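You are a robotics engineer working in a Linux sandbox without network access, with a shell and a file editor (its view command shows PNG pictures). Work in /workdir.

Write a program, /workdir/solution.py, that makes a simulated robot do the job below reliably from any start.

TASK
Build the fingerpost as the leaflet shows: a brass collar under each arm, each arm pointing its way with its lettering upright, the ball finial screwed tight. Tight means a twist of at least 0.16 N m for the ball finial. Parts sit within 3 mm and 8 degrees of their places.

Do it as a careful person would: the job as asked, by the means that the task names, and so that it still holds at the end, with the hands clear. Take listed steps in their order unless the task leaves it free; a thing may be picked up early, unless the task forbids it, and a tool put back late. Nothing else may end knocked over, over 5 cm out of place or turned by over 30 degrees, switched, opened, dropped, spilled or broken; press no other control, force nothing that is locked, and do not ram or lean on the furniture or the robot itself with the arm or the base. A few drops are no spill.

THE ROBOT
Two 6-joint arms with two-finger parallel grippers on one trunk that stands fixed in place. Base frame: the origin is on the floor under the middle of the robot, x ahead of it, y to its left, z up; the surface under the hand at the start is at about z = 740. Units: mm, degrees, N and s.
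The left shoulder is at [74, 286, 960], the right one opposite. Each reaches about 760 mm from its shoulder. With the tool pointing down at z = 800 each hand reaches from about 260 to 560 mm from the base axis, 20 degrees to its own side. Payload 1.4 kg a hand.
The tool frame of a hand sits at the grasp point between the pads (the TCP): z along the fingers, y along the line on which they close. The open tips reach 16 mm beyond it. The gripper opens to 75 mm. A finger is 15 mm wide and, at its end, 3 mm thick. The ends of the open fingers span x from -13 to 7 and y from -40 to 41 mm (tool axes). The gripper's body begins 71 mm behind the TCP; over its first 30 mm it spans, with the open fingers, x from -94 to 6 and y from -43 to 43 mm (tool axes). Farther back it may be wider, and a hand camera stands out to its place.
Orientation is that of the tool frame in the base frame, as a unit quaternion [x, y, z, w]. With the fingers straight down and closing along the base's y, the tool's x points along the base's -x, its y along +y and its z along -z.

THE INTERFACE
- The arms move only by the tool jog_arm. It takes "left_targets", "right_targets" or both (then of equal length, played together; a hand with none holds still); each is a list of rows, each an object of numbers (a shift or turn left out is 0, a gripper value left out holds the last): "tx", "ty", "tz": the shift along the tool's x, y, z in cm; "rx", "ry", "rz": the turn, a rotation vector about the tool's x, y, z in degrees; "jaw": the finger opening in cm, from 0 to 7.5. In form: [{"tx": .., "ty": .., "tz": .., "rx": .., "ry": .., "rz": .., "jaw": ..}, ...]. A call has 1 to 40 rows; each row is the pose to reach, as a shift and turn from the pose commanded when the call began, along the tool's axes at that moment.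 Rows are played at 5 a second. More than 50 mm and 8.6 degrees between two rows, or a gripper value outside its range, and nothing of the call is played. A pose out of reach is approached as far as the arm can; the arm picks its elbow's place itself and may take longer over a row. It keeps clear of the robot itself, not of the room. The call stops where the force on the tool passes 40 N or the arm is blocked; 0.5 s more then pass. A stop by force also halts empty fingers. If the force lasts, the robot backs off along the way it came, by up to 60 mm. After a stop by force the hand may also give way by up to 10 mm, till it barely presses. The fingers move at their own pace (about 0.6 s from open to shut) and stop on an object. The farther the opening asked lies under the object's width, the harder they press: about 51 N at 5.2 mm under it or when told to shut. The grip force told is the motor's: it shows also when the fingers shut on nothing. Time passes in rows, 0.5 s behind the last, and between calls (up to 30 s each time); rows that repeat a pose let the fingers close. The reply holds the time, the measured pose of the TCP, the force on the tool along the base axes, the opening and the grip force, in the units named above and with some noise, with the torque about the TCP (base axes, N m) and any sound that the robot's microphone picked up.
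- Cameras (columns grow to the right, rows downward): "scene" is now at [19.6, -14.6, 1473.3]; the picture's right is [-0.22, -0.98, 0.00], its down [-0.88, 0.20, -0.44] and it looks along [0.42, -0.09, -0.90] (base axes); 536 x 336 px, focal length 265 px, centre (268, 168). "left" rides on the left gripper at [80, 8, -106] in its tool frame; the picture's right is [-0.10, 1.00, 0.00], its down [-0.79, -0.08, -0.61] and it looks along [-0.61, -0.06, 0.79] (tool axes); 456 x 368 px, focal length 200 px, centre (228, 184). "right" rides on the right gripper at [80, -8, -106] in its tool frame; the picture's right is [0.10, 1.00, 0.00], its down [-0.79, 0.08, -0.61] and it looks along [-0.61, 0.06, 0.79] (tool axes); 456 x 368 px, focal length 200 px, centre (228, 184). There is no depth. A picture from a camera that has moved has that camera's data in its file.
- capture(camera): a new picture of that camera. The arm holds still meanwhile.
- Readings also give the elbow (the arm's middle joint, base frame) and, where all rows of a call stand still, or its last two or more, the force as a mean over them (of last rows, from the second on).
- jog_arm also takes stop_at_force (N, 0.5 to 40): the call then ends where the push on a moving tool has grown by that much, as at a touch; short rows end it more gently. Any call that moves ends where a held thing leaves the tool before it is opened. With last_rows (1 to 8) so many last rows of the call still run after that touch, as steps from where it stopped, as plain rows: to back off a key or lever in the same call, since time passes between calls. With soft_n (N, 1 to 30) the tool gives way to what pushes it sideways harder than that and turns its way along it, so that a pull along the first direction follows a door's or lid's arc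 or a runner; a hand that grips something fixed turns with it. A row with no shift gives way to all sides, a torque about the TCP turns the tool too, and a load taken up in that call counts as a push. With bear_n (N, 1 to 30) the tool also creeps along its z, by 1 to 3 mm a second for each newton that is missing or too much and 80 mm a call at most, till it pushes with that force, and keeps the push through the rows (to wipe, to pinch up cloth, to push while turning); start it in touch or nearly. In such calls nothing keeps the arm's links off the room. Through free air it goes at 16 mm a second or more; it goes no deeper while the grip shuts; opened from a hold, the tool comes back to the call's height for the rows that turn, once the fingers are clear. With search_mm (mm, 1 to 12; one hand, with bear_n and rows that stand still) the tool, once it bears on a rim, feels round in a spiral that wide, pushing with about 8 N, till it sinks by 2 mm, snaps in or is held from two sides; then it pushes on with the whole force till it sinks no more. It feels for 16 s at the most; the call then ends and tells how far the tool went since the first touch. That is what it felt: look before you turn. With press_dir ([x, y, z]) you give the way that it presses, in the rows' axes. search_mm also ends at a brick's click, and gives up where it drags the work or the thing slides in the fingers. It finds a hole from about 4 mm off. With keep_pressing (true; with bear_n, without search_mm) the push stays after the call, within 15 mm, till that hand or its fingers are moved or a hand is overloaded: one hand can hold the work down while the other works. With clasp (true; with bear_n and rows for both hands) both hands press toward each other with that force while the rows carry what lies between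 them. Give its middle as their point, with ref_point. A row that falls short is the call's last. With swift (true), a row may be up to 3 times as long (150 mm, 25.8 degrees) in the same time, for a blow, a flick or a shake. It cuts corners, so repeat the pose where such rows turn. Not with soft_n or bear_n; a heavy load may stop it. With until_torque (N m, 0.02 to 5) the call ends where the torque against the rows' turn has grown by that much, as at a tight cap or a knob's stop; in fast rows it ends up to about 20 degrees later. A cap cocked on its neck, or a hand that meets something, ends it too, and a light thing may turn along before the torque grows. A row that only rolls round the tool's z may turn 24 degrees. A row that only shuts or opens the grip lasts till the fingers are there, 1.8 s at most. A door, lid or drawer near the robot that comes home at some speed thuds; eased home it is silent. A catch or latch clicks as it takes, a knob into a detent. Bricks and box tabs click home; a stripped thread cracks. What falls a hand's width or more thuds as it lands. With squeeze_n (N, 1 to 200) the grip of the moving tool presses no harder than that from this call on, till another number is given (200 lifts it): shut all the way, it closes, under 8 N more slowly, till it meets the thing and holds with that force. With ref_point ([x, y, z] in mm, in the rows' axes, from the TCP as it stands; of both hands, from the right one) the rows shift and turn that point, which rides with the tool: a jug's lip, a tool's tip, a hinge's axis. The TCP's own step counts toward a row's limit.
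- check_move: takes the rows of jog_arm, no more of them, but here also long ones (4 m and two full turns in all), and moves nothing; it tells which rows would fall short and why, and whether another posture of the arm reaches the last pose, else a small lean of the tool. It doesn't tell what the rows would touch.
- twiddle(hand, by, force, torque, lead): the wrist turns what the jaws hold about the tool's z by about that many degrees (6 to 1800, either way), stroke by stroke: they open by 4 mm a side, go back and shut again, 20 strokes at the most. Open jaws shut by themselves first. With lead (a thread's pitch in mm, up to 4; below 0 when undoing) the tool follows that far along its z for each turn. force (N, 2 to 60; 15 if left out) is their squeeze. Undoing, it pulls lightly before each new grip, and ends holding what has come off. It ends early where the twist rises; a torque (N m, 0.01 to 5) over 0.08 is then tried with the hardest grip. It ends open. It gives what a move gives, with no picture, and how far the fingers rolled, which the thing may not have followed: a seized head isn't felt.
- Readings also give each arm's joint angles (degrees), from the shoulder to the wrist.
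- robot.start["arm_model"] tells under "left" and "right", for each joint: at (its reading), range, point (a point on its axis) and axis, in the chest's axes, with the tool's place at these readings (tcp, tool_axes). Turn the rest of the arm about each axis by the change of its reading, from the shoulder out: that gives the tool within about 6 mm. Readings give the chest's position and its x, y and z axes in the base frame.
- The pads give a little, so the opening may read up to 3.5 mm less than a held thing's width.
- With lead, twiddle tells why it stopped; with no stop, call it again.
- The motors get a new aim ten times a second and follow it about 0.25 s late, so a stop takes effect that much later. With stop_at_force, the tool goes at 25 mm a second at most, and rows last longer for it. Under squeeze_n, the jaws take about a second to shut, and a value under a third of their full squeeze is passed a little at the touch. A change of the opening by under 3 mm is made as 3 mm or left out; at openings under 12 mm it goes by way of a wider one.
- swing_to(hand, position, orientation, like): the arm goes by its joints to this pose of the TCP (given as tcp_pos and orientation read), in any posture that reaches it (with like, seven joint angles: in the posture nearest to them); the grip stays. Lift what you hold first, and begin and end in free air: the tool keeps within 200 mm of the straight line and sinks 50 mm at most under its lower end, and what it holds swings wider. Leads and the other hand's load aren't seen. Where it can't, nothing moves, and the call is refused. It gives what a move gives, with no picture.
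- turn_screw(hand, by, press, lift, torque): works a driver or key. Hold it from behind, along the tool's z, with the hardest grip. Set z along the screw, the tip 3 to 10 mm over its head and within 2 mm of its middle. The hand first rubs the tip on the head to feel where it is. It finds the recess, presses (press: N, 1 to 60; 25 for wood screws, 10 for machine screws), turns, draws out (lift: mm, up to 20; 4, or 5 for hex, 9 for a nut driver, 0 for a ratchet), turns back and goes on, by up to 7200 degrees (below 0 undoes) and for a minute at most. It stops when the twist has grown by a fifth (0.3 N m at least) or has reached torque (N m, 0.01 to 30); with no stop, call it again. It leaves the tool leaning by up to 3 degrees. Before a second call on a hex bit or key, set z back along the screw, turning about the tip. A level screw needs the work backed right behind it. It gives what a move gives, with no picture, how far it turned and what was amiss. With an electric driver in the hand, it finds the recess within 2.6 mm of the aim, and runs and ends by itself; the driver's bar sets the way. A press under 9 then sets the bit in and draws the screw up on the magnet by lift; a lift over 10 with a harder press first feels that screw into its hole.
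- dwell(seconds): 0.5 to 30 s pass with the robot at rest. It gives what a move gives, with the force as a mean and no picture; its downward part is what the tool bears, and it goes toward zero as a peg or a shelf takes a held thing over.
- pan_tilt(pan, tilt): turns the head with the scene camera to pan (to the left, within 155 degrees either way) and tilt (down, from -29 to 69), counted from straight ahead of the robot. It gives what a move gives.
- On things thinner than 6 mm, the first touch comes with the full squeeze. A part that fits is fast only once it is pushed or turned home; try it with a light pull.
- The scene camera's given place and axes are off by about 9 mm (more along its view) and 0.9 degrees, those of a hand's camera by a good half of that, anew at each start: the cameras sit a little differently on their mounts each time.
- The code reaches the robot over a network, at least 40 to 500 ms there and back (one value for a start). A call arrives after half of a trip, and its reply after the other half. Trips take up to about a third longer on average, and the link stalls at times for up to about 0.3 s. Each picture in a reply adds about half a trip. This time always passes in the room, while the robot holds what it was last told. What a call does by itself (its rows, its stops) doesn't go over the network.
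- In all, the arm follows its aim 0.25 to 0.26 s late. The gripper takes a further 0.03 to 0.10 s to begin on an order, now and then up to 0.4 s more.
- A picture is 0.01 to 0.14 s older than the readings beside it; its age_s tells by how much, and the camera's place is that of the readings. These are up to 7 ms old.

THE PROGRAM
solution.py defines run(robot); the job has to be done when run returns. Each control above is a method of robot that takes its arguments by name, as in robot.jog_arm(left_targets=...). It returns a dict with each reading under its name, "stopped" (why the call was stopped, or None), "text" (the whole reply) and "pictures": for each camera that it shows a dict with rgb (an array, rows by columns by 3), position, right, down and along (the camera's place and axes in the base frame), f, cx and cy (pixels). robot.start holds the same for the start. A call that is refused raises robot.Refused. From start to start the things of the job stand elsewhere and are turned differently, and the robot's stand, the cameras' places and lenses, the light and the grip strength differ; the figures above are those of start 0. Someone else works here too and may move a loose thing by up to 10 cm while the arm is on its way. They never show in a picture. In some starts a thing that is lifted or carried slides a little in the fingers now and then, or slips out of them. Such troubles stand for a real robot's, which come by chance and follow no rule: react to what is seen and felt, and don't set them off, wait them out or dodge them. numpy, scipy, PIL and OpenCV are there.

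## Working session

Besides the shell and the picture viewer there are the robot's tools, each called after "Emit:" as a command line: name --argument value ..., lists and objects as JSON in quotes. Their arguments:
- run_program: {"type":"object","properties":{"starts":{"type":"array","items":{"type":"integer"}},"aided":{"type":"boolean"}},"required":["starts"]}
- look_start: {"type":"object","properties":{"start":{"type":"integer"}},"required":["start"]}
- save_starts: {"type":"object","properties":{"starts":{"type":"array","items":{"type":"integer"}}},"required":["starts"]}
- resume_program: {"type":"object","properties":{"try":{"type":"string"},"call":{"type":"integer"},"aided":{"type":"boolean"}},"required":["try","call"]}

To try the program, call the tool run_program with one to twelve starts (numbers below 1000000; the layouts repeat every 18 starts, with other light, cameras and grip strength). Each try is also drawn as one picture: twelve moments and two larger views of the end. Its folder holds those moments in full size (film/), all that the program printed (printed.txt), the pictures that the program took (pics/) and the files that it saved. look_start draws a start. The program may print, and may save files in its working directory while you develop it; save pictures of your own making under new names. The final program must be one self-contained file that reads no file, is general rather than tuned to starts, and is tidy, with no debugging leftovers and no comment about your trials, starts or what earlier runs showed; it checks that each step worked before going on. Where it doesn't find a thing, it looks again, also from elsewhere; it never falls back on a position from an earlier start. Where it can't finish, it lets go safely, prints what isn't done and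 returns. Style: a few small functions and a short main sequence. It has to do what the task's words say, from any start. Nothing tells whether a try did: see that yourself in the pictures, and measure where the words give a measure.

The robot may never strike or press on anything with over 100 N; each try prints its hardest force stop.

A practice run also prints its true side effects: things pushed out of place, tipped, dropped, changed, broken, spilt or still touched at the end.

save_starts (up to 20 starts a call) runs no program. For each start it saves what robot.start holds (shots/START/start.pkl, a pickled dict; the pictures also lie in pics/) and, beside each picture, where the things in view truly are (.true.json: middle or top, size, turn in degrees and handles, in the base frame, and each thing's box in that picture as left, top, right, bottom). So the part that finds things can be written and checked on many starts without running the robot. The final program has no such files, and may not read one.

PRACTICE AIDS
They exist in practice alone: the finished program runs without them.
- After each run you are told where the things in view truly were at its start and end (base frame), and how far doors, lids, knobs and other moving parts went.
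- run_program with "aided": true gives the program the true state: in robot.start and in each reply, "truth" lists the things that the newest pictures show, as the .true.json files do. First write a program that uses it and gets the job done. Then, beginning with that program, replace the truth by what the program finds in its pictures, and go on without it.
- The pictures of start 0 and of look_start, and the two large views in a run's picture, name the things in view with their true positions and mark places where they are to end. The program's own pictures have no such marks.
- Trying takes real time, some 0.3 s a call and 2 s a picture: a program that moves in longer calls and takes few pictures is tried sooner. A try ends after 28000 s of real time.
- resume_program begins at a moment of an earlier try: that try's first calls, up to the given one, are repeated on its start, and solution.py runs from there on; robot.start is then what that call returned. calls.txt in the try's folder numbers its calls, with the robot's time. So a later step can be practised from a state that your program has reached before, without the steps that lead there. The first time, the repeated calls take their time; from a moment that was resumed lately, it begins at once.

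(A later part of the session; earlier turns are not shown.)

```bash
cd /workdir; wc -l src/*.py; cat src/p0_geometry.py src/p1_vision.py
```

```text
  252 src/p0_geometry.py
  265 src/p1_vision.py
  200 src/p2_hand.py
  219 src/p3_bench.py
   92 src/p4_calibrate.py
  128 src/p5_plan.py
  241 src/p6_steps.py
  115 src/p7_main.py
 1512 total
"""Builds the fingerpost of the leaflet: post, five collars and arms in turn, ball finial.

The head camera finds the parts; the hand cameras measure them by fitting solid models to their
edges. Poses are 4x4 matrices in millimetres, angles are in degrees.
"""
from functools import cached_property

import cv2
import numpy as np
from numpy.linalg import inv, norm
from scipy.ndimage import gaussian_filter
from scipy.spatial import ConvexHull
from scipy.spatial.transform import Rotation

TABLE = 740.0
# The leaflet's arms from the bottom up, with their ways from the foot's brass plate.
ARMS = {'blue': 90, 'yellow': -90, 'green': 0, 'red': 90, 'white': -90}
WORDS = {'blue': ('BEACH', 82), 'yellow': ('PARKING', 92), 'green': ('GARDEN', 94), 'red': ('CAFE', 63),
         'white': ('CABINS', 86)}  # each with its length
BOSS, POST_TOP, STUD, TIER = 44, 234, 10, 38
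X, Y, Z = np.eye(3)


class Trouble(Exception):
    """A step did not work."""


# ---------------------------------------------------------------- poses

def frame(position=(0, 0, 0), rotation=(0, 0, 0)):
    """Poses from positions and rotation vectors; both may be arrays."""
    position, rotation = np.broadcast_arrays(np.asarray(position, float), np.radians(rotation))
    pose = np.zeros(position.shape[:-1] + (4, 4))
    matrices = Rotation.from_rotvec(rotation.reshape(-1, 3).copy()).as_matrix()
    pose[..., :3, :3] = matrices.reshape(position.shape + (3,))
    pose[..., :3, 3], pose[..., 3, 3] = position, 1
    return pose


def turn(axis, angle):
    return frame(rotation=np.multiply.outer(angle, axis))


def at(pose):
    return pose[..., :3, 3]


def rotation_of(pose):
    vectors = Rotation.from_matrix(pose[..., :3, :3].reshape(-1, 3, 3)).as_rotvec(degrees=True)
    return vectors.reshape(pose.shape[:-2] + (3,))


def yaw_of(vector):
    return np.degrees(np.arctan2(vector[..., 1], vector[..., 0]))


def apply(pose, points):
    return points @ np.swapaxes(pose[..., :3, :3], -1, -2) + pose[..., None, :3, 3]


def nudged(pose, step, pivot=None):
    """The pose shifted by step[:3] and turned by step[3:], about the pivot or else its own origin."""
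    step, pivot = np.asarray(step, float), at(pose) if pivot is None else pivot
    return frame(pivot + step[..., :3], step[..., 3:]) @ frame(-pivot) @ pose


def step_to(start, end):
    return np.concatenate([at(end) - at(start), rotation_of(end @ inv(start))], -1)


def raised(pose, height):
    return frame(np.multiply.outer(height, Z)) @ pose


def products(*factors):
    """Every product of one pose from each factor."""
    poses = np.eye(4)[None]
    for factor in factors:
        poses = (poses[:, None] @ np.reshape(factor, (-1, 4, 4))).reshape(-1, 4, 4)
    return poses


def grid(*axes):
    return np.stack(np.meshgrid(*axes, indexing='ij'), -1).reshape(-1, len(axes)).astype(float)


def leaning(headings, leans):
    """The tool pointing down, leaning toward each heading by each angle."""
    return products(turn(Z, headings), turn(Y, 180 - np.array(leans)))


# ---------------------------------------------------------------- shapes

class Solid:
    """A convex piece: corners, face planes, and edges with the normals of their two faces."""

    def __init__(self, paint, points):
        hull = ConvexHull(points)
        self.paint, self.corners = paint, hull.points[hull.vertices]
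        self.planes = np.unique(hull.equations.round(5), axis=0)
        normals = hull.equations[:, :3]
        self.edges = np.array([[*hull.points[np.delete(face, k)], normals[i], normals[j]]
                               for i, face in enumerate(hull.simplices)
                               for k, j in enumerate(hull.neighbors[i])
                               if i < j and normals[i] @ normals[j] < 0.9999])


def box(paint, xs, ys, zs):
    return Solid(paint, grid(xs, ys, zs))


def square(paint, side, zs):
    return box(paint, (-side / 2, side / 2), (-side / 2, side / 2), zs)


def lathe(paint, profile):
    points = np.array([(1.005 * radius, 0, z) for radius, z in profile])
    return Solid(paint, apply(turn(Z, np.arange(0, 360, 15)), points).reshape(-1, 3))


def sign_arm(colour):
    blade = np.vstack([grid((12, 116), (-6, 6), (-13, 13)), grid([130], (-6, 6), [0])])
    return [Solid(colour, blade), square('dark', 24, (-13, 13)),
            square(None, 12.6, (13, 13.1)), square(None, 12.6, (-13.1, -13))]


def fingers(opening):
    """The two fingers in the tool frame, each as its tip and its root."""
    sections = [grid(xs, (opening / 2, opening / 2 + thick), [z]) for xs, thick, z in
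                (((-3, 6.5), 3, 15.5), ((-25, 9), 5.5, -15), ((-60, 14), 20, -66))]
    return [Solid('dark', np.vstack(sections[i:i + 2]) * (1, side, 1))
            for i in (0, 1) for side in (1, -1)]


# Origins: under the foot (x to its brass plate), on top of the post's square part, and in the
# middle of a collar, of an arm's hub (x along the blade) and of the finial's ball.
BODY = box('dark', (-94, 14), (-45, 45), (-104, -62))
SHAPES = {
    'foot': [square('dark', 120, (0, 13.3)), box('brass', (33.7, 53.6), (-28, 28), (13.3, 16)),
             square('dark', 38, (13.3, BOSS)), square(None, 13, (BOSS, BOSS + 0.1))],
    'post': [Solid('white', np.vstack([grid((-6, 6), (-6, 6), (-220, -2)), grid((-4, 4), (-4, 4), [0])])),
             lathe(None, [(2.8, 0), (2.8, STUD)])],
    'collar': [lathe('brass', [(12.8, -5.8), (12.8, 5.8)]), lathe(None, [(9, 5.8), (9, 5.9)]),
               lathe(None, [(9, -5.9), (9, -5.8)])],
    'finial': [lathe('brass', [(16 * np.sin(a), 16 * np.cos(a)) for a in np.linspace(0, np.pi, 13)]),
               lathe('brass', [(12, -26), (12, -23), (7, -14)]), lathe(None, [(3.5, -26.1), (3.5, -26)])],
    'tray': [box('wood', (-160, 160), (-115, 115), (0, 4))]
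    + [box('wood', (156 * s, 160 * s), (-115, 115), (4, 13)) for s in (1, -1)]
    + [box('wood', (-160, 160), (111 * s, 115 * s), (4, 13)) for s in (1, -1)],
    'rests': [box('wood', (x - 5, x + 5), (-20, 20), (4, 12)) for x in (-75, 75)],
    'leaflet': [Solid('white', np.vstack([grid((0, 193), (-210, 210), [0]), grid([135], (-210, 210), [265])]))],
    'hand': fingers(75) + [BODY, box('dark', (-90, 102), (-30, 30), (-130, -98)),
                           box('dark', (-90, 0), (-45, 45), (-210, -104))],
    'limb': [Solid('white', np.vstack([grid((-50, 45), (-50, 50), [40]), grid((-110, 50), (-55, 55), [-290])]))],
    'wrist': [box('dark', (-108, 40), (-42, 42), (-110, 38))],
    'stand': [box('dark', (-150, 174), (-420, 420), (600, 935))],
    **{colour: sign_arm(colour) for colour in ARMS}}


def corners_of(kind):
    return np.vstack([solid.corners for solid in SHAPES[kind]])


def twins(kind):
    """The turns that leave a part's shape as it is."""
    pitch = {'collar': 15, 'finial': 15, 'post': 90, 'foot': 90}.get(kind, 360)
    return turn(Z, np.arange(0, 360, pitch))


class Thing:
    def __init__(self, kind, pose):
        self.kind, self.pose = kind, pose

    @property
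    def middle(self):
        corners = corners_of(self.kind)
        return apply(self.pose, (corners.min(0) + corners.max(0))[None] / 2)[0]


def hand_spheres(opening):
    """Spheres (x, y, z, radius) that fill the hand, in the tool frame."""
    spheres = [(x, side * (opening / 2 + radius), z, radius) for side in (1, -1)
               for z, back, front, radius in ((14, -2, 5, 1.6), (7, -7, 5.5, 2), (0, -12, 6, 2.3), (-15, -22, 6, 3),
                                              (-30, -31, 5, 5.5), (-44, -38, 4, 8), (-58, -46, 4, 10))
               for x in np.linspace(back, front, 2 + int((front - back) / 13))]
    spheres += [(*p, 22) for p in grid((-72, -42, -12), (-22, 0, 22), [-86])]
    spheres += [(-44, 0, -128, 38), (-44, 0, -166, 40), (22, 0, -114, 11), (44, 0, -114, 11),
                (66, 0, -114, 11), (86, 8, -113, 16), (86, -8, -113, 16)]
    return np.array(spheres)


def part_spheres(kind, pose):
    """Points along a part's edges, as spheres without size."""
    edges = np.vstack([solid.edges for solid in SHAPES[kind]])
    points = np.vstack([np.linspace(a, b, 2 + int(norm(b - a) / 10)) for a, b, _, _ in edges])
    points = points[np.unique(np.floor(points / 8), axis=0, return_index=True)[1]]
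    return np.c_[apply(pose, points), np.zeros(len(points))]


def clearance(poses, spheres, things):
    """For each pose, the least gap between the spheres carried by it and the things, up to 40 mm."""
    points = apply(poses, spheres[:, :3]).reshape(-1, 3)
    radii, gaps = np.tile(spheres[:, 3], len(poses)), np.full(len(points), 40.0)
    lowest, highest = (points.min(0) - radii.max() - 40, points.max(0) + radii.max() + 40)
    for thing in things:
        for solid in SHAPES[thing.kind][thing.kind == 'tray':]:  # a tray's floor counts as table
            corners = apply(thing.pose, solid.corners)
            if np.any(corners.min(0) > highest) or np.any(corners.max(0) < lowest):
                continue
            local = apply(inv(thing.pose), points)
            outside = np.maximum(np.maximum(solid.corners.min(0) - local, local - solid.corners.max(0)), 0)
            bound = np.sqrt(np.einsum('ij,ij->i', outside, outside)) - radii
            near = bound < gaps
            depth = (local[near] @ solid.planes[:, :3].T + solid.planes[:, 3]).max(-1) - radii[near]
            gaps[near] = np.minimum(gaps[near], np.where(depth > 0, np.maximum(depth, bound[near]), depth))
    return gaps.reshape(len(poses), -1).min(1)


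def headroom(poses, spheres):
    """For each pose, how far the lowest of its spheres is above the table."""
    return (apply(poses, spheres[:, :3])[..., 2] - spheres[:, 3]).min(-1) - TABLE


# ---------------------------------------------------------------- arm kinematics

UPPER, FORE, WRIST, GRIPPER = 264.0, 252.2, 74.0, np.array([44.2, 0, 166.3])
LINKS = ((Z, 20 * X), (Y, UPPER * Z), (Y, FORE * Z), (Y, WRIST * Z), (X, 0 * Z), (Z, GRIPPER))
LOWEST, HIGHEST = np.array([-100, -35, 14, -74, -88, -118]), np.array([100, 110, 158, 102, 88, 118])


def link_poses(shoulder, joints):
    """The poses at the ends of the six links; the last is the tool's."""
    poses = [shoulder]
    for i, (axis, link) in enumerate(LINKS):
        poses.append(poses[-1] @ turn(axis, joints[..., i]) @ frame(link))
    return poses[1:]


def joints_for(shoulder, pose):
    """The joint angles for tool poses, elbow up; the elbow's is negative beyond the reach."""
    pose = inv(shoulder) @ pose
    wrist = at(pose @ frame(-GRIPPER))
    swing = yaw_of(wrist)
    rest = Rotation.from_matrix((turn(Z, -swing) @ pose)[..., :3, :3].reshape(-1, 3, 3))
    pitch, lean, roll = rest.as_euler('YXZ').T.reshape((3,) + swing.shape)
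    out = norm(wrist[..., :2], axis=-1) - 20 - WRIST * np.sin(pitch)
    up = wrist[..., 2] - WRIST * np.cos(pitch)
    cosine = (out ** 2 + up ** 2 - UPPER ** 2 - FORE ** 2) / (2 * UPPER * FORE)
    bend = np.arccos(np.clip(cosine, -1, 1))
    lift = np.arctan2(out, up) - np.arctan2(FORE * np.sin(bend), UPPER + FORE * np.cos(bend))
    return np.degrees(np.stack([np.radians(swing), lift, np.where(cosine > 1, 1 - cosine, bend),
                                pitch % (2 * np.pi) - lift - bend, lean, roll], -1))
from p0_geometry import *
# ---------------------------------------------------------------- seeing

# Coloured paints as log(red/green), log(green/blue); grey ones as weights of greyness and brightness.
HUES = {'brass': (0.22, 0.68), 'wood': (0.1, 0.21), 'blue': (-0.4, -0.48), 'yellow': (0.19, 0.9),
        'green': (-0.4, 0.26), 'red': (0.88, 0.08)}
GREYS = {'dark': (0, -1.6), 'white': (4.5, 1.2)}
# The ways that a loose part can lie: its turn, and its origin's height above what it lies on.
LYING = {**dict.fromkeys(('leaflet', 'tray', 'foot'), [((0, 0, 0), 0)]),
         'collar': [((0, 0, 0), 6)], 'finial': [((0, 81, 0), 16), ((0, 0, 0), 26)], 'post': [((0, 90, 0), 6)],
         **{colour: [((0, 0, 0), 13), ((0, -90, 0), 12), ((90, 0, 0), 12)] for colour in ARMS}}
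RANDOM = np.random.default_rng(0)


def ramp(value, zero, one):
    return np.clip((value - zero) / (one - zero), 0, 1)


def lookup(image, pixels):
    """The image's values at pixels, interpolated."""
    flat = np.float32(pixels).reshape(-1, 2)
    padded = np.resize(flat, (len(flat) // 1000 + 1, 1000, 2))
    values = cv2.remap(image, padded, None, cv2.INTER_LINEAR, borderMode=cv2.BORDER_CONSTANT)
    return values.reshape((-1,) + image.shape[2:])[:len(flat)].reshape(pixels.shape[:-1] + image.shape[2:])


def tints(rgb):
    logs = np.log(rgb + 0.05)
    return np.dstack([-np.diff(logs), logs.max(2)])


class View:
    """A picture with its camera's pose; `free` marks the pixels that may be used."""

    def __init__(self, picture, pose, first_picture):
        self.pose, self.focal = pose, picture['f']
        self.centre = np.array([picture['cx'], picture['cy']]) - 0.5
        self.rgb = cv2.GaussianBlur(np.float32(picture['rgb']) / 255, (0, 0), 0.6)
        self.tints = tints(self.rgb) - np.median(tints(np.float32(first_picture['rgb']) / 255), axis=(0, 1))
        self.free = np.pad(np.ones(np.subtract(self.rgb.shape[:2], 6), np.float32), 3)
        self.shades = {}

    def shade(self, paint):
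        """A map that is higher where the picture looks more like the paint."""
        if paint in self.shades:
            return self.shades[paint]
        if paint in GREYS:
            greyness = -np.minimum(norm(self.tints[..., :2], axis=2), 0.22)
            shade = np.dstack([greyness, self.tints[..., 2]]) @ GREYS[paint]
        else:
            hue = (self.tints[..., 0] + 1j * self.tints[..., 1]) / complex(*HUES[paint])
            shade = 1.5 * np.clip(hue.real - 1.5 * abs(hue.imag), 0, 1.2)
        return self.shades.setdefault(paint, np.float32(shade))

    @cached_property
    def edges(self):
        """For each of eight directions, a map of how clearly an edge runs that way."""
        east, south = (cv2.Sobel(self.rgb, -1, *order, scale=1 / 8) for order in ((1, 0), (0, 1)))
        slopes = [norm(south * np.cos(way) - east * np.sin(way), axis=2) for way in np.arange(8) * np.pi / 8]
        maps = np.float32(ramp(slopes - np.roll(slopes, 4, 0), 0.002, 0.03))
        return gaussian_filter(maps, (0, 1, 1)) - 0.7 * gaussian_filter(maps, (0, 5, 5))

    def project(self, points):
        """The pixels of points in the camera's frame."""
        return self.centre + self.focal * points[..., :2] / np.maximum(points[..., 2:], 1)

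    def pixels(self, points):
        return self.project(apply(inv(self.pose), points))

    def cover(self, solids, pose, margin):
        for solid in solids:
            hull = cv2.convexHull(np.int32(self.pixels(apply(pose, solid.corners)).round()))
            cv2.fillConvexPoly(self.free, hull, 0)
            cv2.polylines(self.free, [hull], True, 0, 2 * margin)


class Wires:
    """Sample points on the edges of a part, with their directions, faces' normals and paints."""

    def __init__(self, kind):
        extent = np.sort(np.ptp(corners_of(kind), axis=0))
        self.width, self.grain = extent[1], max(3.5, extent[1] / 13)
        spacing = max(2, np.sqrt(extent[1] * extent[2]) / 22)
        rows = [(a + (b - a) * share, (b - a) / norm(b - a), one, two, solid.paint)
                for solid in SHAPES[kind] for a, b, one, two in solid.edges if norm(b - a) > 0.5
                for share in np.linspace(0, 1, 2 * int(norm(b - a) / spacing) + 3)[1::2]]
        self.points, self.along, self.one, self.two, self.paints = map(np.array, zip(*rows))
        self.outward = (self.one + self.two) / norm(self.one + self.two, axis=1, keepdims=True)
        self.sharp = (self.one * self.two).sum(1) < 0.85

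    def facing(self, eyes):
        """How many of each sample's two faces the eyes see: 1 on the outline."""
        return sum(np.int8(eyes @ normals.T > (self.points * normals).sum(1)) for normals in (self.one, self.two))


WIRES = {kind: Wires(kind) for kind in SHAPES}


def hidden(points, eye, things):
    """Which points the things hide from the eye."""
    covered = np.zeros(len(points), bool)
    for thing in things:
        local = apply(inv(thing.pose), np.vstack([eye, points]))
        for solid in SHAPES[thing.kind]:
            heights = local @ solid.planes[:, :3].T + solid.planes[:, 3] + 0.15
            slopes = heights[0] - heights[1:]
            crossings = -heights[1:] / np.where(abs(slopes) < 1e-9, 1e-9, slopes)
            covered |= np.where(slopes < 0, crossings, 0).max(1) < np.where(slopes >= 0, crossings, 1).min(1)
    return covered


def visible_edges(view, thing, others):
    """The part's edge points that are in sight, with their pixels and the edges' directions in the picture."""
    wires, seen = WIRES[thing.kind], inv(view.pose) @ thing.pose
    eye = at(inv(seen))
    faces = wires.facing(eye)
    chosen = np.flatnonzero((faces == 1) | (faces == 2) & wires.sharp)
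    chosen = chosen[lookup(view.free, view.project(apply(seen, wires.points[chosen]))) > 0.99]
    chosen = chosen[~hidden(apply(thing.pose, wires.points[chosen]), at(view.pose), [thing, *others])]
    points = wires.points[chosen]
    along = np.where(wires.sharp[chosen, None], wires.along[chosen],
                     np.cross(wires.outward[chosen], (points - eye) / norm(eye)))
    pixels = view.project(apply(seen, points))
    along = view.project(apply(seen, points + 0.1 * along)) - pixels
    return points, pixels, along / (norm(along, axis=1, keepdims=True) + 1e-12)


def edge_matches(view, thing, others, reach):
    """The part's visible edge points, with the nearest edges in the picture: pixel, normal, weight."""
    points, pixels, along = visible_edges(view, thing, others)
    normals = along[:, ::-1] * (1, -1)
    offsets = np.arange(-reach - 1, reach + 1.1, 0.5)
    across = pixels[:, None] + normals[:, None] * offsets[:, None]
    profiles = sum(lookup(view.rgb, across + k * along[:, None]) for k in (-1, 0, 1)) / 3
    slopes = norm(profiles[:, 2:] - profiles[:, :-2], axis=2)
    before, here, after = slopes[:, :-2], slopes[:, 1:-1], slopes[:, 2:]
    merit = np.sqrt(here) * np.exp(-(offsets[2:-2] / reach) ** 2) * (here > np.maximum(before, after))
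    best = np.arange(len(points)), merit.argmax(1)
    bend = np.minimum(before[best] - 2 * here[best] + after[best], -1e-6)
    shifts = offsets[2:-2][best[1]] + np.clip((before[best] - after[best]) / bend / 4, -0.5, 0.5)
    return points, pixels + normals * shifts[:, None], normals, ramp(here[best], 0.012, 0.07) * (merit[best] > 0)


def edge_misfits(views, matches, pose):
    return np.concatenate([((view.pixels(apply(pose, points)) - pixels) * normals).sum(1)
                           for view, (points, pixels, normals, _) in zip(views, matches)])


def solve(misfits, worth, values, spreads, scales):
    """Gauss-Newton steps with a normal prior on the values; misfits beyond the scale count less and less."""
    prior = 1 / np.array(spreads, float) ** 2
    for scale in scales:
        now = misfits(values)
        slopes = np.array([misfits(values + unit / 100) - now for unit in np.eye(len(values))]) * 100
        weighted = slopes * worth / (1 + (now / scale) ** 2)
        values = values - np.linalg.solve(weighted @ slopes.T + np.diag(prior), weighted @ now + prior * values)
    return values


def fit(views, thing, spreads, others=(), reaches=(5, 3, 2, 2), pivot=None, step=np.zeros(6)):
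    """Fits a part to the pictures' edges within the spreads of its shift and turn; gives the share that agree."""
    start = thing.pose
    thing.pose = nudged(start, step, pivot)
    for reach in reaches:
        matches = [edge_matches(view, thing, others, reach) for view in views]
        worth = np.concatenate([match[3] * 100 / (len(match[3]) + 40) for match in matches])
        step = solve(lambda step: edge_misfits(views, matches, nudged(start, step, pivot)),
                     worth, step, spreads, reach / np.array([2, 3, 4]))
        thing.pose = nudged(start, step, pivot)
    strong = np.concatenate([match[3] > 0.1 for match in matches])
    return np.sum(strong & (abs(edge_misfits(views, matches, thing.pose)) < 1)) / (len(strong) + 5)


def likeness(view, kind, poses, depth=3, detail=150):
    """For each pose, how well the part's outline parts its paints from their surroundings (up to 1)."""
    wires, seen, scores = WIRES[kind], inv(view.pose) @ poses, []
    outline = wires.facing(at(inv(seen))) == 1
    stride = 1 + int(outline[0].sum() / detail)
    for paint in set(wires.paints) - {None}:
        which, samples = (index[::stride] for index in np.nonzero(outline & (wires.paints == paint)))
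        turns = seen[which, :3, :3]
        points = np.einsum('nij,nj->ni', turns, wires.points[samples]) + at(seen)[which]
        outward = np.einsum('nij,nj->ni', turns, depth * wires.outward[samples])
        inside, outside = view.project(points - outward), view.project(points + outward)
        free = lookup(view.free, inside) * lookup(view.free, outside)
        merit = np.tanh(1.5 * (lookup(view.shade(paint), inside) - lookup(view.shade(paint), outside))) * free
        ways = np.radians(yaw_of(outside - inside))
        total, east, north, count = (np.bincount(which, values, len(poses)) for values in
                                     (merit, merit * np.cos(ways), merit * np.sin(ways), 0.35 + 0.65 * free))
        scores.append((total - 0.6 * np.hypot(east, north)) / np.maximum(count, 1))
    return 0.7 * np.mean(scores, 0) + 0.3 * np.min(scores, 0)


def likeliest(view, kind, poses, spreads, pivot=None):
    """The best of the poses, improved by ever smaller random steps, and its likeness."""
    grain = WIRES[kind].grain
    for scale in (1, 0.6, 0.35, 0.2, 0):
        scores = np.concatenate([likeness(view, kind, some, grain * (0.6 + 0.4 * scale), 200 - 160 * scale)
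                                 for some in np.array_split(poses, 1 + len(poses) // 2000)])
        best = poses[np.argsort(-scores)[:12]]
        poses = nudged(best[:, None], RANDOM.normal(0, 1, (12, 40, 6)) * spreads * scale, pivot).reshape(-1, 4, 4)
    return scores.max(), best[0]


def support(view, thing, others, poses, pivot):
    """For poses close to the part's own, how clearly the picture shows its edges, above all near the pivot."""
    points, _, along = visible_edges(view, thing, others)
    ways = np.int32(np.round(yaw_of(along) / 22.5)) % 8
    weights = 1 / (1 + (norm(apply(thing.pose, points) - pivot, axis=1) / 40) ** 2)
    pixels = np.clip(view.project(apply(inv(view.pose) @ poses, points)) + 0.5, 0, np.subtract(view.free.shape[::-1], 1))
    columns, rows = np.int32(np.moveaxis(pixels, 2, 0))
    return (view.edges[ways, rows, columns] * view.free[rows, columns]) @ weights / (weights.sum() + 1)


def measure(views, thing, spreads, others=(), pivot=None):
    """Like `fit`, from several likely starts: for a part that may be off by more than its edges are apart."""
    pivot = at(thing.pose) if pivot is None else pivot
    steps = RANDOM.normal(0, 1, (3000, 6)) * spreads * np.repeat([1.8, 0.5], 3)
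    scores = sum(support(view, thing, others, nudged(thing.pose, steps, pivot), pivot) for view in views)
    pixels = np.hstack([view.pixels(pivot + steps[:, :3]) for view in views])
    step, results = np.zeros(6), []
    for _ in range(8):
        rival = Thing(thing.kind, thing.pose)
        share = fit(views, rival, spreads, others, (3, 2, 2, 1.5), pivot, step)
        clarity = np.mean([support(view, rival, others, rival.pose[None], pivot) for view in views])
        moved = step_to(frame(pivot), rival.pose @ inv(thing.pose) @ frame(pivot))
        results.append((share + clarity - 0.003 * np.sum((moved / spreads) ** 2), share, rival.pose))
        step = steps[scores.argmax()]
        scores[norm(pixels - pixels[scores.argmax()], axis=1) < 3] = -np.inf
    _, share, thing.pose = max(results, key=lambda result: result[0])
    return share


def search(view, kind, xs, ys, level):
    """The likeliest pose of a part lying at that level with its middle within these ranges."""
    wires, found = WIRES[kind], []
    xs, ys = np.arange(*xs, wires.grain), np.arange(*ys, wires.grain)
    pitch = min(30, 100 * wires.grain / np.ptp(corners_of(kind), axis=0).max() * 2)
    for rotation, height in LYING[kind]:
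        lying = frame((0, 0, level + height), rotation)
        middle = Thing(kind, lying).middle
        pixels = view.pixels(grid(xs, ys, middle[2:])).reshape(len(xs), len(ys), 2)
        free, tint = lookup(view.free, pixels), lookup(view.shade(wires.paints[0]), pixels)
        inner, outer = (cv2.GaussianBlur(tint * free, (0, 0), size) / (cv2.GaussianBlur(free, (0, 0), size) + 1e-3)
                        for size in np.array([0.25, 1]) * wires.width / wires.grain)
        widest = {'leaflet': 40, 'tray': 30, 'collar': 0 if height < 10 else 90}.get(kind, 180)
        yaws = turn(Z, np.arange(-widest, widest + 1, pitch))
        places = grid(xs, ys, [0])[np.argsort(np.ravel((outer - inner) * free))[:2500 if kind == 'leaflet' else 300]]
        poses = products(frame(places), yaws, frame(-middle * (1, 1, 0)), lying)
        found.append(likeliest(view, kind, poses, np.array([wires.grain, wires.grain, 0, 0, 0, pitch]) / 2))
    return max(found, key=lambda result: result[0])


def uprightness(view, arm):
    """How much better the arm's word matches the face in sight upright than upside down."""
    word, length = WORDS[arm.kind]
    letters = cv2.putText(np.zeros((120, 700), np.uint8), word, (10, 90), cv2.FONT_HERSHEY_TRIPLEX, 3, 255, 4)
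    x, y, width, height = cv2.boundingRect(letters)
    letters = cv2.resize(np.float32(letters[y:y + height, x:x + width]), (length, 16), interpolation=cv2.INTER_AREA)
    side = np.sign(at(inv(arm.pose) @ view.pose)[1])
    points = grid(range(11, -12, -1), [6 * side], 67 - side * np.arange(-length / 2 - 4, length / 2 + 5))[:, ::-1]
    face = lookup(view.rgb, view.pixels(apply(arm.pose, points))).mean(1).reshape(23, -1)
    ink, letters = abs(face - np.median(face)), gaussian_filter(letters, 0.8, mode='constant')
    upright, over = (cv2.matchTemplate(image, letters, cv2.TM_CCOEFF_NORMED).max() for image in (ink, np.flip(ink)))
    return upright - over
```

```bash
cd /workdir; cat src/p2_hand.py src/p3_bench.py
```

```text
from p1_vision import *
# ---------------------------------------------------------------- one arm with its hand

FOREARM_SPHERES = np.array([(0.2 * z, 0, z, 42) for z in np.linspace(-240, 0, 7)])
WRIST_SPHERES = np.array([(-72, 0, 0, 40), (-60, 0, -35, 38), (-25, 0, -74, 42), (0, 0, -37, 38)])
CEILING = 1180  # nothing is carried higher
LEVERS = np.array([8, 8, 6, 4, 3, 2.5])  # about how far the hand goes for a degree of each joint
# What the readings leave out: six joint offsets, the shoulder's shift and turn, the camera's shift and turn.
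USUAL_ERROR = np.array([0, 1.4, -0.2, 0, 0, 0, 0, 0, 1.7, 0, -1.1, 0, 0, 0, 0, 0, 0, 0])
ERROR_SPREAD = np.array([0.5, 0.2, 0.3, 2, 1.3, 2.6, 2, 1, 1.4, 0.12, 0.2, 0.2, 3.3, 3.3, 5.5, 0.3, 0.3, 0.3])


def camera_pose(picture):
    axes = np.transpose([picture['right'], picture['down'], picture['along']])
    return frame(picture['position'], Rotation.from_matrix(axes).as_rotvec(degrees=True))


def arm_gaps(links, things, above=0):
    """The room round the forearm and the wrist, over a level above the table."""
    return np.min([clearance(links[2], FOREARM_SPHERES, things), clearance(links[3], WRIST_SPHERES, things),
                   headroom(links[3], WRIST_SPHERES) - above], 0)


class Hand:
    """An arm, moved in true poses: its readings are corrected by the calibration in `error`."""

    def __init__(self, robot, name):
        self.robot, self.name = robot, name
        self.note(robot.start)
        self.side = 1 if name == 'left' else -1
        self.shoulder = frame((60, 300 * self.side, 960))
        self.correct(np.zeros(18))
        self.calibrated = False
        self.mount = inv(self.read_pose) @ camera_pose(robot.start['pictures'][name])
        self.held = None  # a Thing, posed in the tool frame
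        self.source = None  # where it was taken from
        self.release = None  # while the fingers are round a part: the opening that lets it go

    def correct(self, unusual):
        """Takes on errors beyond the usual ones; the joints' offsets leave the tool in place at a middle posture."""
        middle = np.array([-8 * self.side, 30, 85, 65, 0, -8 * self.side])
        before, after = at(link_poses(self.shoulder, np.array([middle, middle + unusual[:6]]))[-1])
        self.error = USUAL_ERROR + unusual
        self.true_shoulder = frame(before - after) @ nudged(self.shoulder, self.error[6:12])

    def note(self, reply):
        position, orientation, self.opening, self.force, self.moment = (
            np.array(reply[f'{self.name}_{key}'])
            for key in ('tcp_pos', 'orientation', 'gripper_width', 'contact_force', 'moment'))
        self.read_pose = frame(position, Rotation.from_quat(orientation).as_rotvec(degrees=True))

    @property
    def joints(self):
        return joints_for(self.shoulder, self.read_pose)

    @property
    def pose(self):
        return self.links(self.joints)[-1]

    @property
    def load(self):
        """The held part in the base frame."""
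        return self.held and Thing(self.held.kind, self.pose @ self.held.pose)

    def holding_at(self, pose):
        """The tool's pose that brings the held part to this pose."""
        return pose @ inv(self.held.pose)

    def links(self, joints):
        return link_poses(self.true_shoulder, joints + self.error[:6])

    def joints_for(self, poses):
        return joints_for(self.true_shoulder, poses) - self.error[:6]

    def camera(self, joints):
        return self.links(joints)[-1] @ self.mount @ frame(self.error[12:15], self.error[15:])

    def look(self):
        """A picture of the hand's camera, with the hand's own pixels covered."""
        picture = self.robot.capture(camera=self.name)['pictures'][self.name]
        self.read_pose = camera_pose(picture) @ inv(self.mount)
        view = View(picture, self.camera(self.joints), self.robot.start['pictures'][self.name])
        view.cover(fingers(self.opening) + [BODY], self.pose, 3 if self.calibrated else 16)
        return view

    def strain(self, poses):
        """A cost for being near the joints' limits; infinite out of reach."""
        joints = self.joints_for(poses)
        slack = np.minimum(joints - LOWEST, HIGHEST - joints)
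        return np.where(slack.min(-1) > 4, 3 * np.exp(-np.maximum(slack, 0) / 8).sum(-1), np.inf)

    def gaps(self, joints, things, above=0):
        """The room round the arm, the hand and its load at these joint angles, over a level above the table."""
        links, spheres = self.links(joints), hand_spheres(self.opening)
        if self.held:
            spheres = np.vstack([spheres, part_spheres(self.held.kind, self.held.pose)])
        return np.min([clearance(links[5], spheres, things), headroom(links[5], spheres) - above,
                       arm_gaps(links, things, above), CEILING - at(links[5])[..., 2]], 0)

    def jog(self, rows, **options):
        try:
            reply = self.robot.jog_arm(**{self.name + '_targets': rows}, **options)
        except self.robot.Refused as refusal:
            raise Trouble(refusal) from None
        self.note(reply)
        if reply['stopped']:
            raise Trouble(reply['stopped'])
        return reply['text']

    def jaw(self, opening, squeeze=200):
        self.jog([{'jaw': min(opening, 75) / 10}], squeeze_n=squeeze)

    def rows(self, path):
        """Joint angles as rows, counted from the measured pose, which undoes the sag."""
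        local = inv(self.read_pose) @ link_poses(self.shoulder, path)[-1]
        return [dict(zip(('tx', 'ty', 'tz', 'rx', 'ry', 'rz'), row))
                for row in np.c_[at(local) / 10, rotation_of(local)].tolist()]

    def allows(self, path):
        """Whether the robot itself finds the way within reach and clear of its body."""
        rows = self.rows(path[::-1 - len(path) // 40][::-1])
        try:
            text = self.robot.check_move(**{self.name + '_targets': rows})['text']
        except self.robot.Refused:
            return True
        return 'fall short' not in text

    def play(self, path):
        text = self.jog(self.rows(path))
        if 'out of reach' in text and norm((self.joints - path[-1]) * LEVERS) > 25:
            raise Trouble(f'the {self.name} arm falls short')

    def path(self, stations, pace=32):
        """Joint angles from here through the stations, one row apart."""
        path = [self.joints]
        for station in stations:
            poses = link_poses(self.shoulder, np.linspace(path[-1], station, 9))[-1]
            steps = step_to(poses[:-1], poses[1:])
            rows = 8 * max(norm(steps[:, :3], axis=1).max() / pace, norm(steps[:, 3:], axis=1).max() / 6.5)
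            path += list(np.linspace(path[-1], station, int(rows) + 2)[1:])
        return np.array(path[1:])

    def follow(self, path):
        for piece in np.array_split(path, 1 + len(path) // 24):
            self.play(piece)

    def trace(self, poses):
        """Goes through poses that lie close together, in one call."""
        self.play(self.path(self.joints_for(poses)))

    def move(self, pose, pace=12):
        """A straight move."""
        step = step_to(self.pose, pose)
        shares = np.linspace(0, 1, int(norm(step[:3]) / pace) + 2)[1:]
        self.follow(self.path(self.joints_for(nudged(self.pose, np.outer(shares, step)))))

    def settle(self, pose, within=1.0, tries=5):
        for _ in range(tries):
            step = step_to(self.pose, pose)
            if norm(step[:3]) < within and norm(step[3:]) < within:
                break
            self.move(pose)

    def route(self, end, things, margin):
        """Stations on a free way to the joint angles `end`, or None: two trees grow toward each other."""
        ends = np.array([self.joints, end])
        spare = self.gaps(ends, things, margin)

        def reach(start, aim):
            way = np.linspace(start, aim, int(norm((aim - start) * LEVERS) / 12) + 2)
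            wanted = (spare + norm((way[:, None] - ends) * LEVERS, axis=2) / 12).min(1)
            blocked = self.gaps(way, things, margin) < np.minimum(wanted - 2, margin)
            return way[max(blocked.argmax() - 2, 0)] if blocked.any() else aim

        trees, aim = ([[ends[0]]], [[end]]), end
        for attempt in range(250):
            for tree in trees[::(-1) ** attempt]:
                branch = min(tree, key=lambda branch: norm((branch[-1] - aim) * LEVERS))
                aim = reach(branch[-1], aim)
                tree.append(branch + [aim])
            if np.array_equal(trees[0][-1][-1], trees[1][-1][-1]):
                break
            aim = ends[0] + RANDOM.random() * (end - ends[0]) + RANDOM.normal(0, 8 + attempt / 6, 6)
            aim = np.clip(aim, LOWEST + 8, HIGHEST - 8)
        else:
            return None
        ahead, stations = trees[0][-1][1:] + trees[1][-1][-2::-1], [ends[0]]
        while ahead:
            skip = next((i for i in range(len(ahead) - 1, 0, -1) if reach(stations[-1], ahead[i]) is ahead[i]), 0)
            stations, ahead = stations + [ahead[skip]], ahead[skip + 1:]
        dbg('    route', margin, attempt, len(stations) - 1, spare) if attempt else 0  # dev
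        return stations[1:]

    def travel(self, pose, things):
        """Goes to a pose through free air."""
        for margin in (25, 15, 9):
            stations = self.route(self.joints_for(pose), things, margin)
            if stations and self.allows(self.path(stations)):
                return self.follow(self.path(stations))
        raise Trouble(f'no free way for the {self.name} arm')
from p2_hand import *
# ---------------------------------------------------------------- what is where

LOOSE = [*ARMS, 'post', 'finial'] + ['collar'] * len(ARMS)
HEADINGS = np.arange(-180, 180, 15)


def refit(view, thing, others, slack):
    """Corrects a resting part that may be off by about `slack`; gives the share of its edges that agree."""
    spreads = np.array([slack, slack, 0, 0, 0, slack / 5])
    guesses = nudged(thing.pose, RANDOM.normal(0, 1, (int(40 * slack), 6)) * spreads)
    start = likeliest(view, thing.kind, guesses, spreads / 3)[1]
    pivot = frame(at(start) if thing.kind == 'finial' else Thing(thing.kind, start).middle)
    turns = range(0, 360, 30) if thing.kind == 'finial' else (0, -4, 4) if thing.kind in ARMS else [0]
    rivals = [Thing(thing.kind, pose) for pose in (thing.pose, *products(pivot, turn(Z, turns), inv(pivot), start))]
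    shares = [fit([view], rival, [3, 3, 1.5, 1, 1, 5], others) for rival in rivals]
    if max(shares) > 0.6:
        thing.pose = rivals[np.argmax(shares)].pose
    return max(shares)


class Bench:
    """The two hands and all that is known of the things on the table."""

    def __init__(self, robot):
        self.robot = robot
        self.hands = self.right, self.left = Hand(robot, 'right'), Hand(robot, 'left')
        self.fixed, self.loose, self.built = [], [], []
        self.due, self.misses = [], []  # the part that may be on the post by now; finds not borne out from near
        self.head_error, self.retrying = np.zeros(3), False

    def things(self, hand=None, but=None):
        """What stands in a hand's way, the other arm included."""
        things = [thing for thing in self.fixed + self.loose + self.built if thing is not but]
        if hand:
            other = self.other(hand)
            links = other.links(other.joints)
            things += [Thing(kind, links[i]) for i, kind in ((1, 'limb'), (2, 'limb'), (3, 'wrist'), (5, 'hand'))]
            things += ([other.load] if other.held else []) + ([] if hand.held else self.due)
        return things + [Thing('stand', np.eye(4))]

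    def other(self, hand):
        return self.left if hand is self.right else self.right

    @property
    def room(self):
        """The corners of a rectangle that is surely table: it spans the trays."""
        middles = np.array([thing.middle[:2] for thing in self.fixed if thing.kind == 'tray'])
        return middles.min(0) - (160, 115), middles.max(0) + (160, 115)

    def level(self, point):
        """The height of the table or of the tray's floor under a point."""
        inside = [np.all(abs(apply(inv(tray.pose), point[None])[0, :2]) < (160, 115))
                  for tray in self.fixed if tray.kind == 'tray']
        return TABLE + 4 * any(inside)

    def park(self, *hands):
        for hand in hands or self.hands:
            home = hand.shoulder @ turn(Z, 45 * hand.side) @ frame((310, 0, 25)) @ leaning(0, 12)[0]
            if norm(at(hand.pose) - at(home)) > 40:
                hand.travel(home, self.things(hand))

    def overview(self):
        self.park()
        self.robot.pan_tilt(pan=0, tilt=52)
        picture = self.robot.capture(camera='scene')['pictures']['scene']
        view = View(picture, frame(self.head_error) @ camera_pose(picture), self.robot.start['pictures']['scene'])
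        for leaflet in self.fixed[:1]:
            view.cover(SHAPES['leaflet'], leaflet.pose, 2)
        return view

    def spot(self, view, kind):
        """The likeliest place of a thing in the head's picture; its pixels are then used up."""
        level = TABLE + {'post': 12, 'leaflet': 0, 'tray': 0, 'foot': 0}.get(kind, 3)
        score, pose = search(view, kind, (180, 900), (-620, 620), level)
        dbg('spot', kind, round(score, 2), at(pose))  # dev
        view.cover(SHAPES[kind], pose, 1)
        return Thing(kind, pose)

    def survey(self):
        """Finds with the head's camera all that has not been built in yet; what was missed twice is ruled out."""
        view, kinds = self.overview(), ['foot', *LOOSE]
        if not self.fixed:
            self.fixed = [self.spot(view, kind) for kind in ('leaflet', 'tray', 'tray')]
            view.free[3:-3, 3:-3] = 1
        false = [miss for miss in self.misses if sum(norm(miss.middle - other.middle) < 25 for other in self.misses) > 1]
        for thing in self.fixed[:1] + self.built + false:
            view.cover(SHAPES[thing.kind], thing.pose, 2)
        for thing in self.built:
            kinds.remove(thing.kind)
        self.loose = [self.spot(view, kind) for kind in kinds]

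    def vantages(self, hand, point, turns, offsets, things):
        """The free poses with these turns that have the point at one of the offsets, and their costs.

        After a trouble or a miss the costs favour a side at random, so that the next look is from elsewhere.
        """
        poses = products(frame(point), turns, frame(-np.array(offsets)))
        poses = poses[np.isfinite(hand.strain(poses))]
        if len(poses):
            poses = poses[hand.gaps(hand.joints_for(poses), things) > 28]
        if not len(poses):
            raise Trouble('no place to look from')
        whim = np.sin(np.radians(yaw_of(point - at(poses @ hand.mount)) + RANDOM.uniform(0, 360))) / 2
        return poses, hand.strain(poses) + whim * bool(self.retrying or self.misses)

    def look_at(self, hand, point, distance=100, lean=10, face=0 * Z):
        """A picture of the point, with the tool leaning by about that much, from the side of the face's normal."""
        self.park(self.other(hand))
        offsets = grid((30, 60, 90), [0], (distance, distance + 50))
        poses, strain = self.vantages(hand, point, leaning(HEADINGS, range(-10, 66, 5)), offsets, self.things(hand))
        eyes = at(poses @ hand.mount)
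        costs = (strain + abs(poses[:, 2, 0] + np.sin(np.radians(lean))) + 2 * hidden(eyes, point, self.built)
                 + norm(apply(inv(poses), point[None])[:, 0] - offsets[0], axis=1) / 150
                 - 4 * np.minimum((eyes - point) @ face / norm(eyes - point, axis=1), 0.7))
        hand.travel(poses[costs.argmin()], self.things(hand))
        return hand.look()

    def locate(self, thing):
        """Measures a loose part and its neighbours with the nearer hand's camera; False if it is not there."""
        hand = self.hands[int(thing.middle[1] > 0)]
        view = self.look_at(hand, thing.middle, 170 if thing.kind == 'post' else 100)
        middle, others = thing.middle, self.things(but=thing)
        for reach in (30, 130):
            level = self.level(middle) + (8 if thing.kind == 'post' and self.level(middle) > TABLE else 0)
            score, pose = search(view, thing.kind, middle[0] + (-reach, reach), middle[1] + (-reach, reach), level)
            found = Thing(thing.kind, pose)
            share = refit(view, found, self.built, 3)
            dbg('locate', thing.kind, reach, round(score, 2), round(share, 2), error=found)  # dev
            if score > 0.35 and share > (0.42 if thing.kind == 'foot' else 0.6):
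                break
            for other in others:
                if other.kind in LOOSE:
                    view.cover(SHAPES[other.kind], other.pose, 4)
        else:
            return False
        thing.pose = found.pose
        if thing.kind == 'post':
            self.find_stud(hand, thing)
        for other in self.fixed + self.loose:
            if other is not thing and clearance(frame([thing.middle]), np.array([(0, 0, 0, 50)]), [other])[0] < 40:
                share = refit(view, other, [thing, *self.built], 8)
                dbg('  beside', other.kind, round(share, 2), error=other)  # dev
        if thing.kind in ARMS:
            self.read(hand, thing)
        return True

    def read(self, hand, arm):
        """Looks at an arm's lettering, if need be on both faces, to tell which way up the arm is."""
        nearer = arm.pose[:3, 1] * np.sign(arm.pose[:3, 1] @ (at(hand.shoulder) - arm.middle))
        for face in (nearer, -nearer):
            view, seen = self.look_at(hand, arm.middle, 80, 30, face), Thing(arm.kind, arm.pose)
            share = measure([view], seen, [3.5, 3.5, 2, 1, 1, 2], self.built, arm.middle)
            upright = uprightness(view, seen)
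            dbg('  read', arm.kind, round(share, 2), '%.2f' % upright, error=seen, view=view)  # dev
            if share > 0.4 and abs(upright) > 0.15:
                arm.pose = arm.pose @ turn(X, 0 if upright > 0 else 180)
                break

    def find_stud(self, hand, post):
        """Looks at each end of the lying post to tell where it is and whether it has the stud."""
        both_ways = products(post.pose, frame([0 * Z, -220 * Z], [0 * Y, 180 * Y]))
        shares, poses = [], []
        for end in at(both_ways):
            view = self.look_at(hand, end, 70)
            view.cover([square(None, 12, (-195, -25))], post.pose, 4)
            rivals = [Thing('post', pose) for pose in products(both_ways, frame(grid([0], [0], range(-15, 16, 3))))]
            shares.append([fit([view], rival, [3, 3, 1.5, 0.5, 0.5, 1], pivot=end) for rival in rivals])
            poses.append([rival.pose for rival in rivals])
        shares, poses = np.reshape(shares, (2, 2, -1)), np.reshape(poses, (2, 2, -1, 4, 4))
        way = shares.max(2).sum(0).argmax()
        one, other = poses[(0, 1), way, shares[:, way].argmax(1)]
        post.pose = nudged(one, step_to(one, other) / 2)
        dbg('  stud', shares.max(2).round(2).tolist(), step_to(one, other), error=post)  # dev
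        if self.level(post.middle) > TABLE:
            self.fixed.append(Thing('rests', frame(post.middle - 18 * Z, yaw_of(post.pose[:3, 2]) * Z)))

    def find(self, kind):
        """A loose part of this kind, measured; if it is not where it was, the table is searched again."""
        self.misses = []
        for _ in range(6):
            parts = [thing for thing in self.loose if thing.kind == kind]
            thing = min(parts, key=lambda part: norm(part.middle[:2] - (380, 0)))
            if self.locate(thing):
                self.misses = []
                return thing
            self.misses.append(thing)
            self.survey()
        self.misses = []
        raise Trouble(f'no {kind} part in sight')

    def expect(self, kind, height, way=0):
        """The next part, in its place at this height over the foot and turned by `way` from it."""
        self.due = [Thing(kind, raised(self.built[0].pose, height) @ turn(Z, way))]
        return self.due[0]

    def count_in(self):
        """Notes that the expected part is built in; a search for it while it was missing may have left a false find."""
        self.built, self.due, kind = self.built + self.due, [], self.due[0].kind
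        if sum(thing.kind == kind for thing in self.loose + self.built) > LOOSE.count(kind):
            self.survey()

    def follow_foot(self):
        """Finds the foot anew, from afar and then from near; what is built on it goes along."""
        foot = self.built[0]

        def move_to(pose):
            motion = pose @ inv(foot.pose)
            for thing in self.built + self.due:
                thing.pose = motion @ thing.pose

        view = self.overview()
        spotted = self.spot(view, 'foot')
        if 25 < norm(at(spotted.pose) - at(foot.pose)) < 150:
            move_to(min(spotted.pose @ twins('foot'), key=lambda pose: norm(rotation_of(pose @ inv(foot.pose)))))
        seen, view = Thing('foot', foot.pose), self.look_at(self.right, foot.middle, 100, 30)
        share = refit(view, seen, self.built[1:], 10)
        dbg('follow foot', round(share, 2), step_to(foot.pose, seen.pose), error=seen, view=view)  # dev
        move_to(nudged(foot.pose, step_to(foot.pose, seen.pose) * (1, 1, 0, 0, 0, 1)))
```

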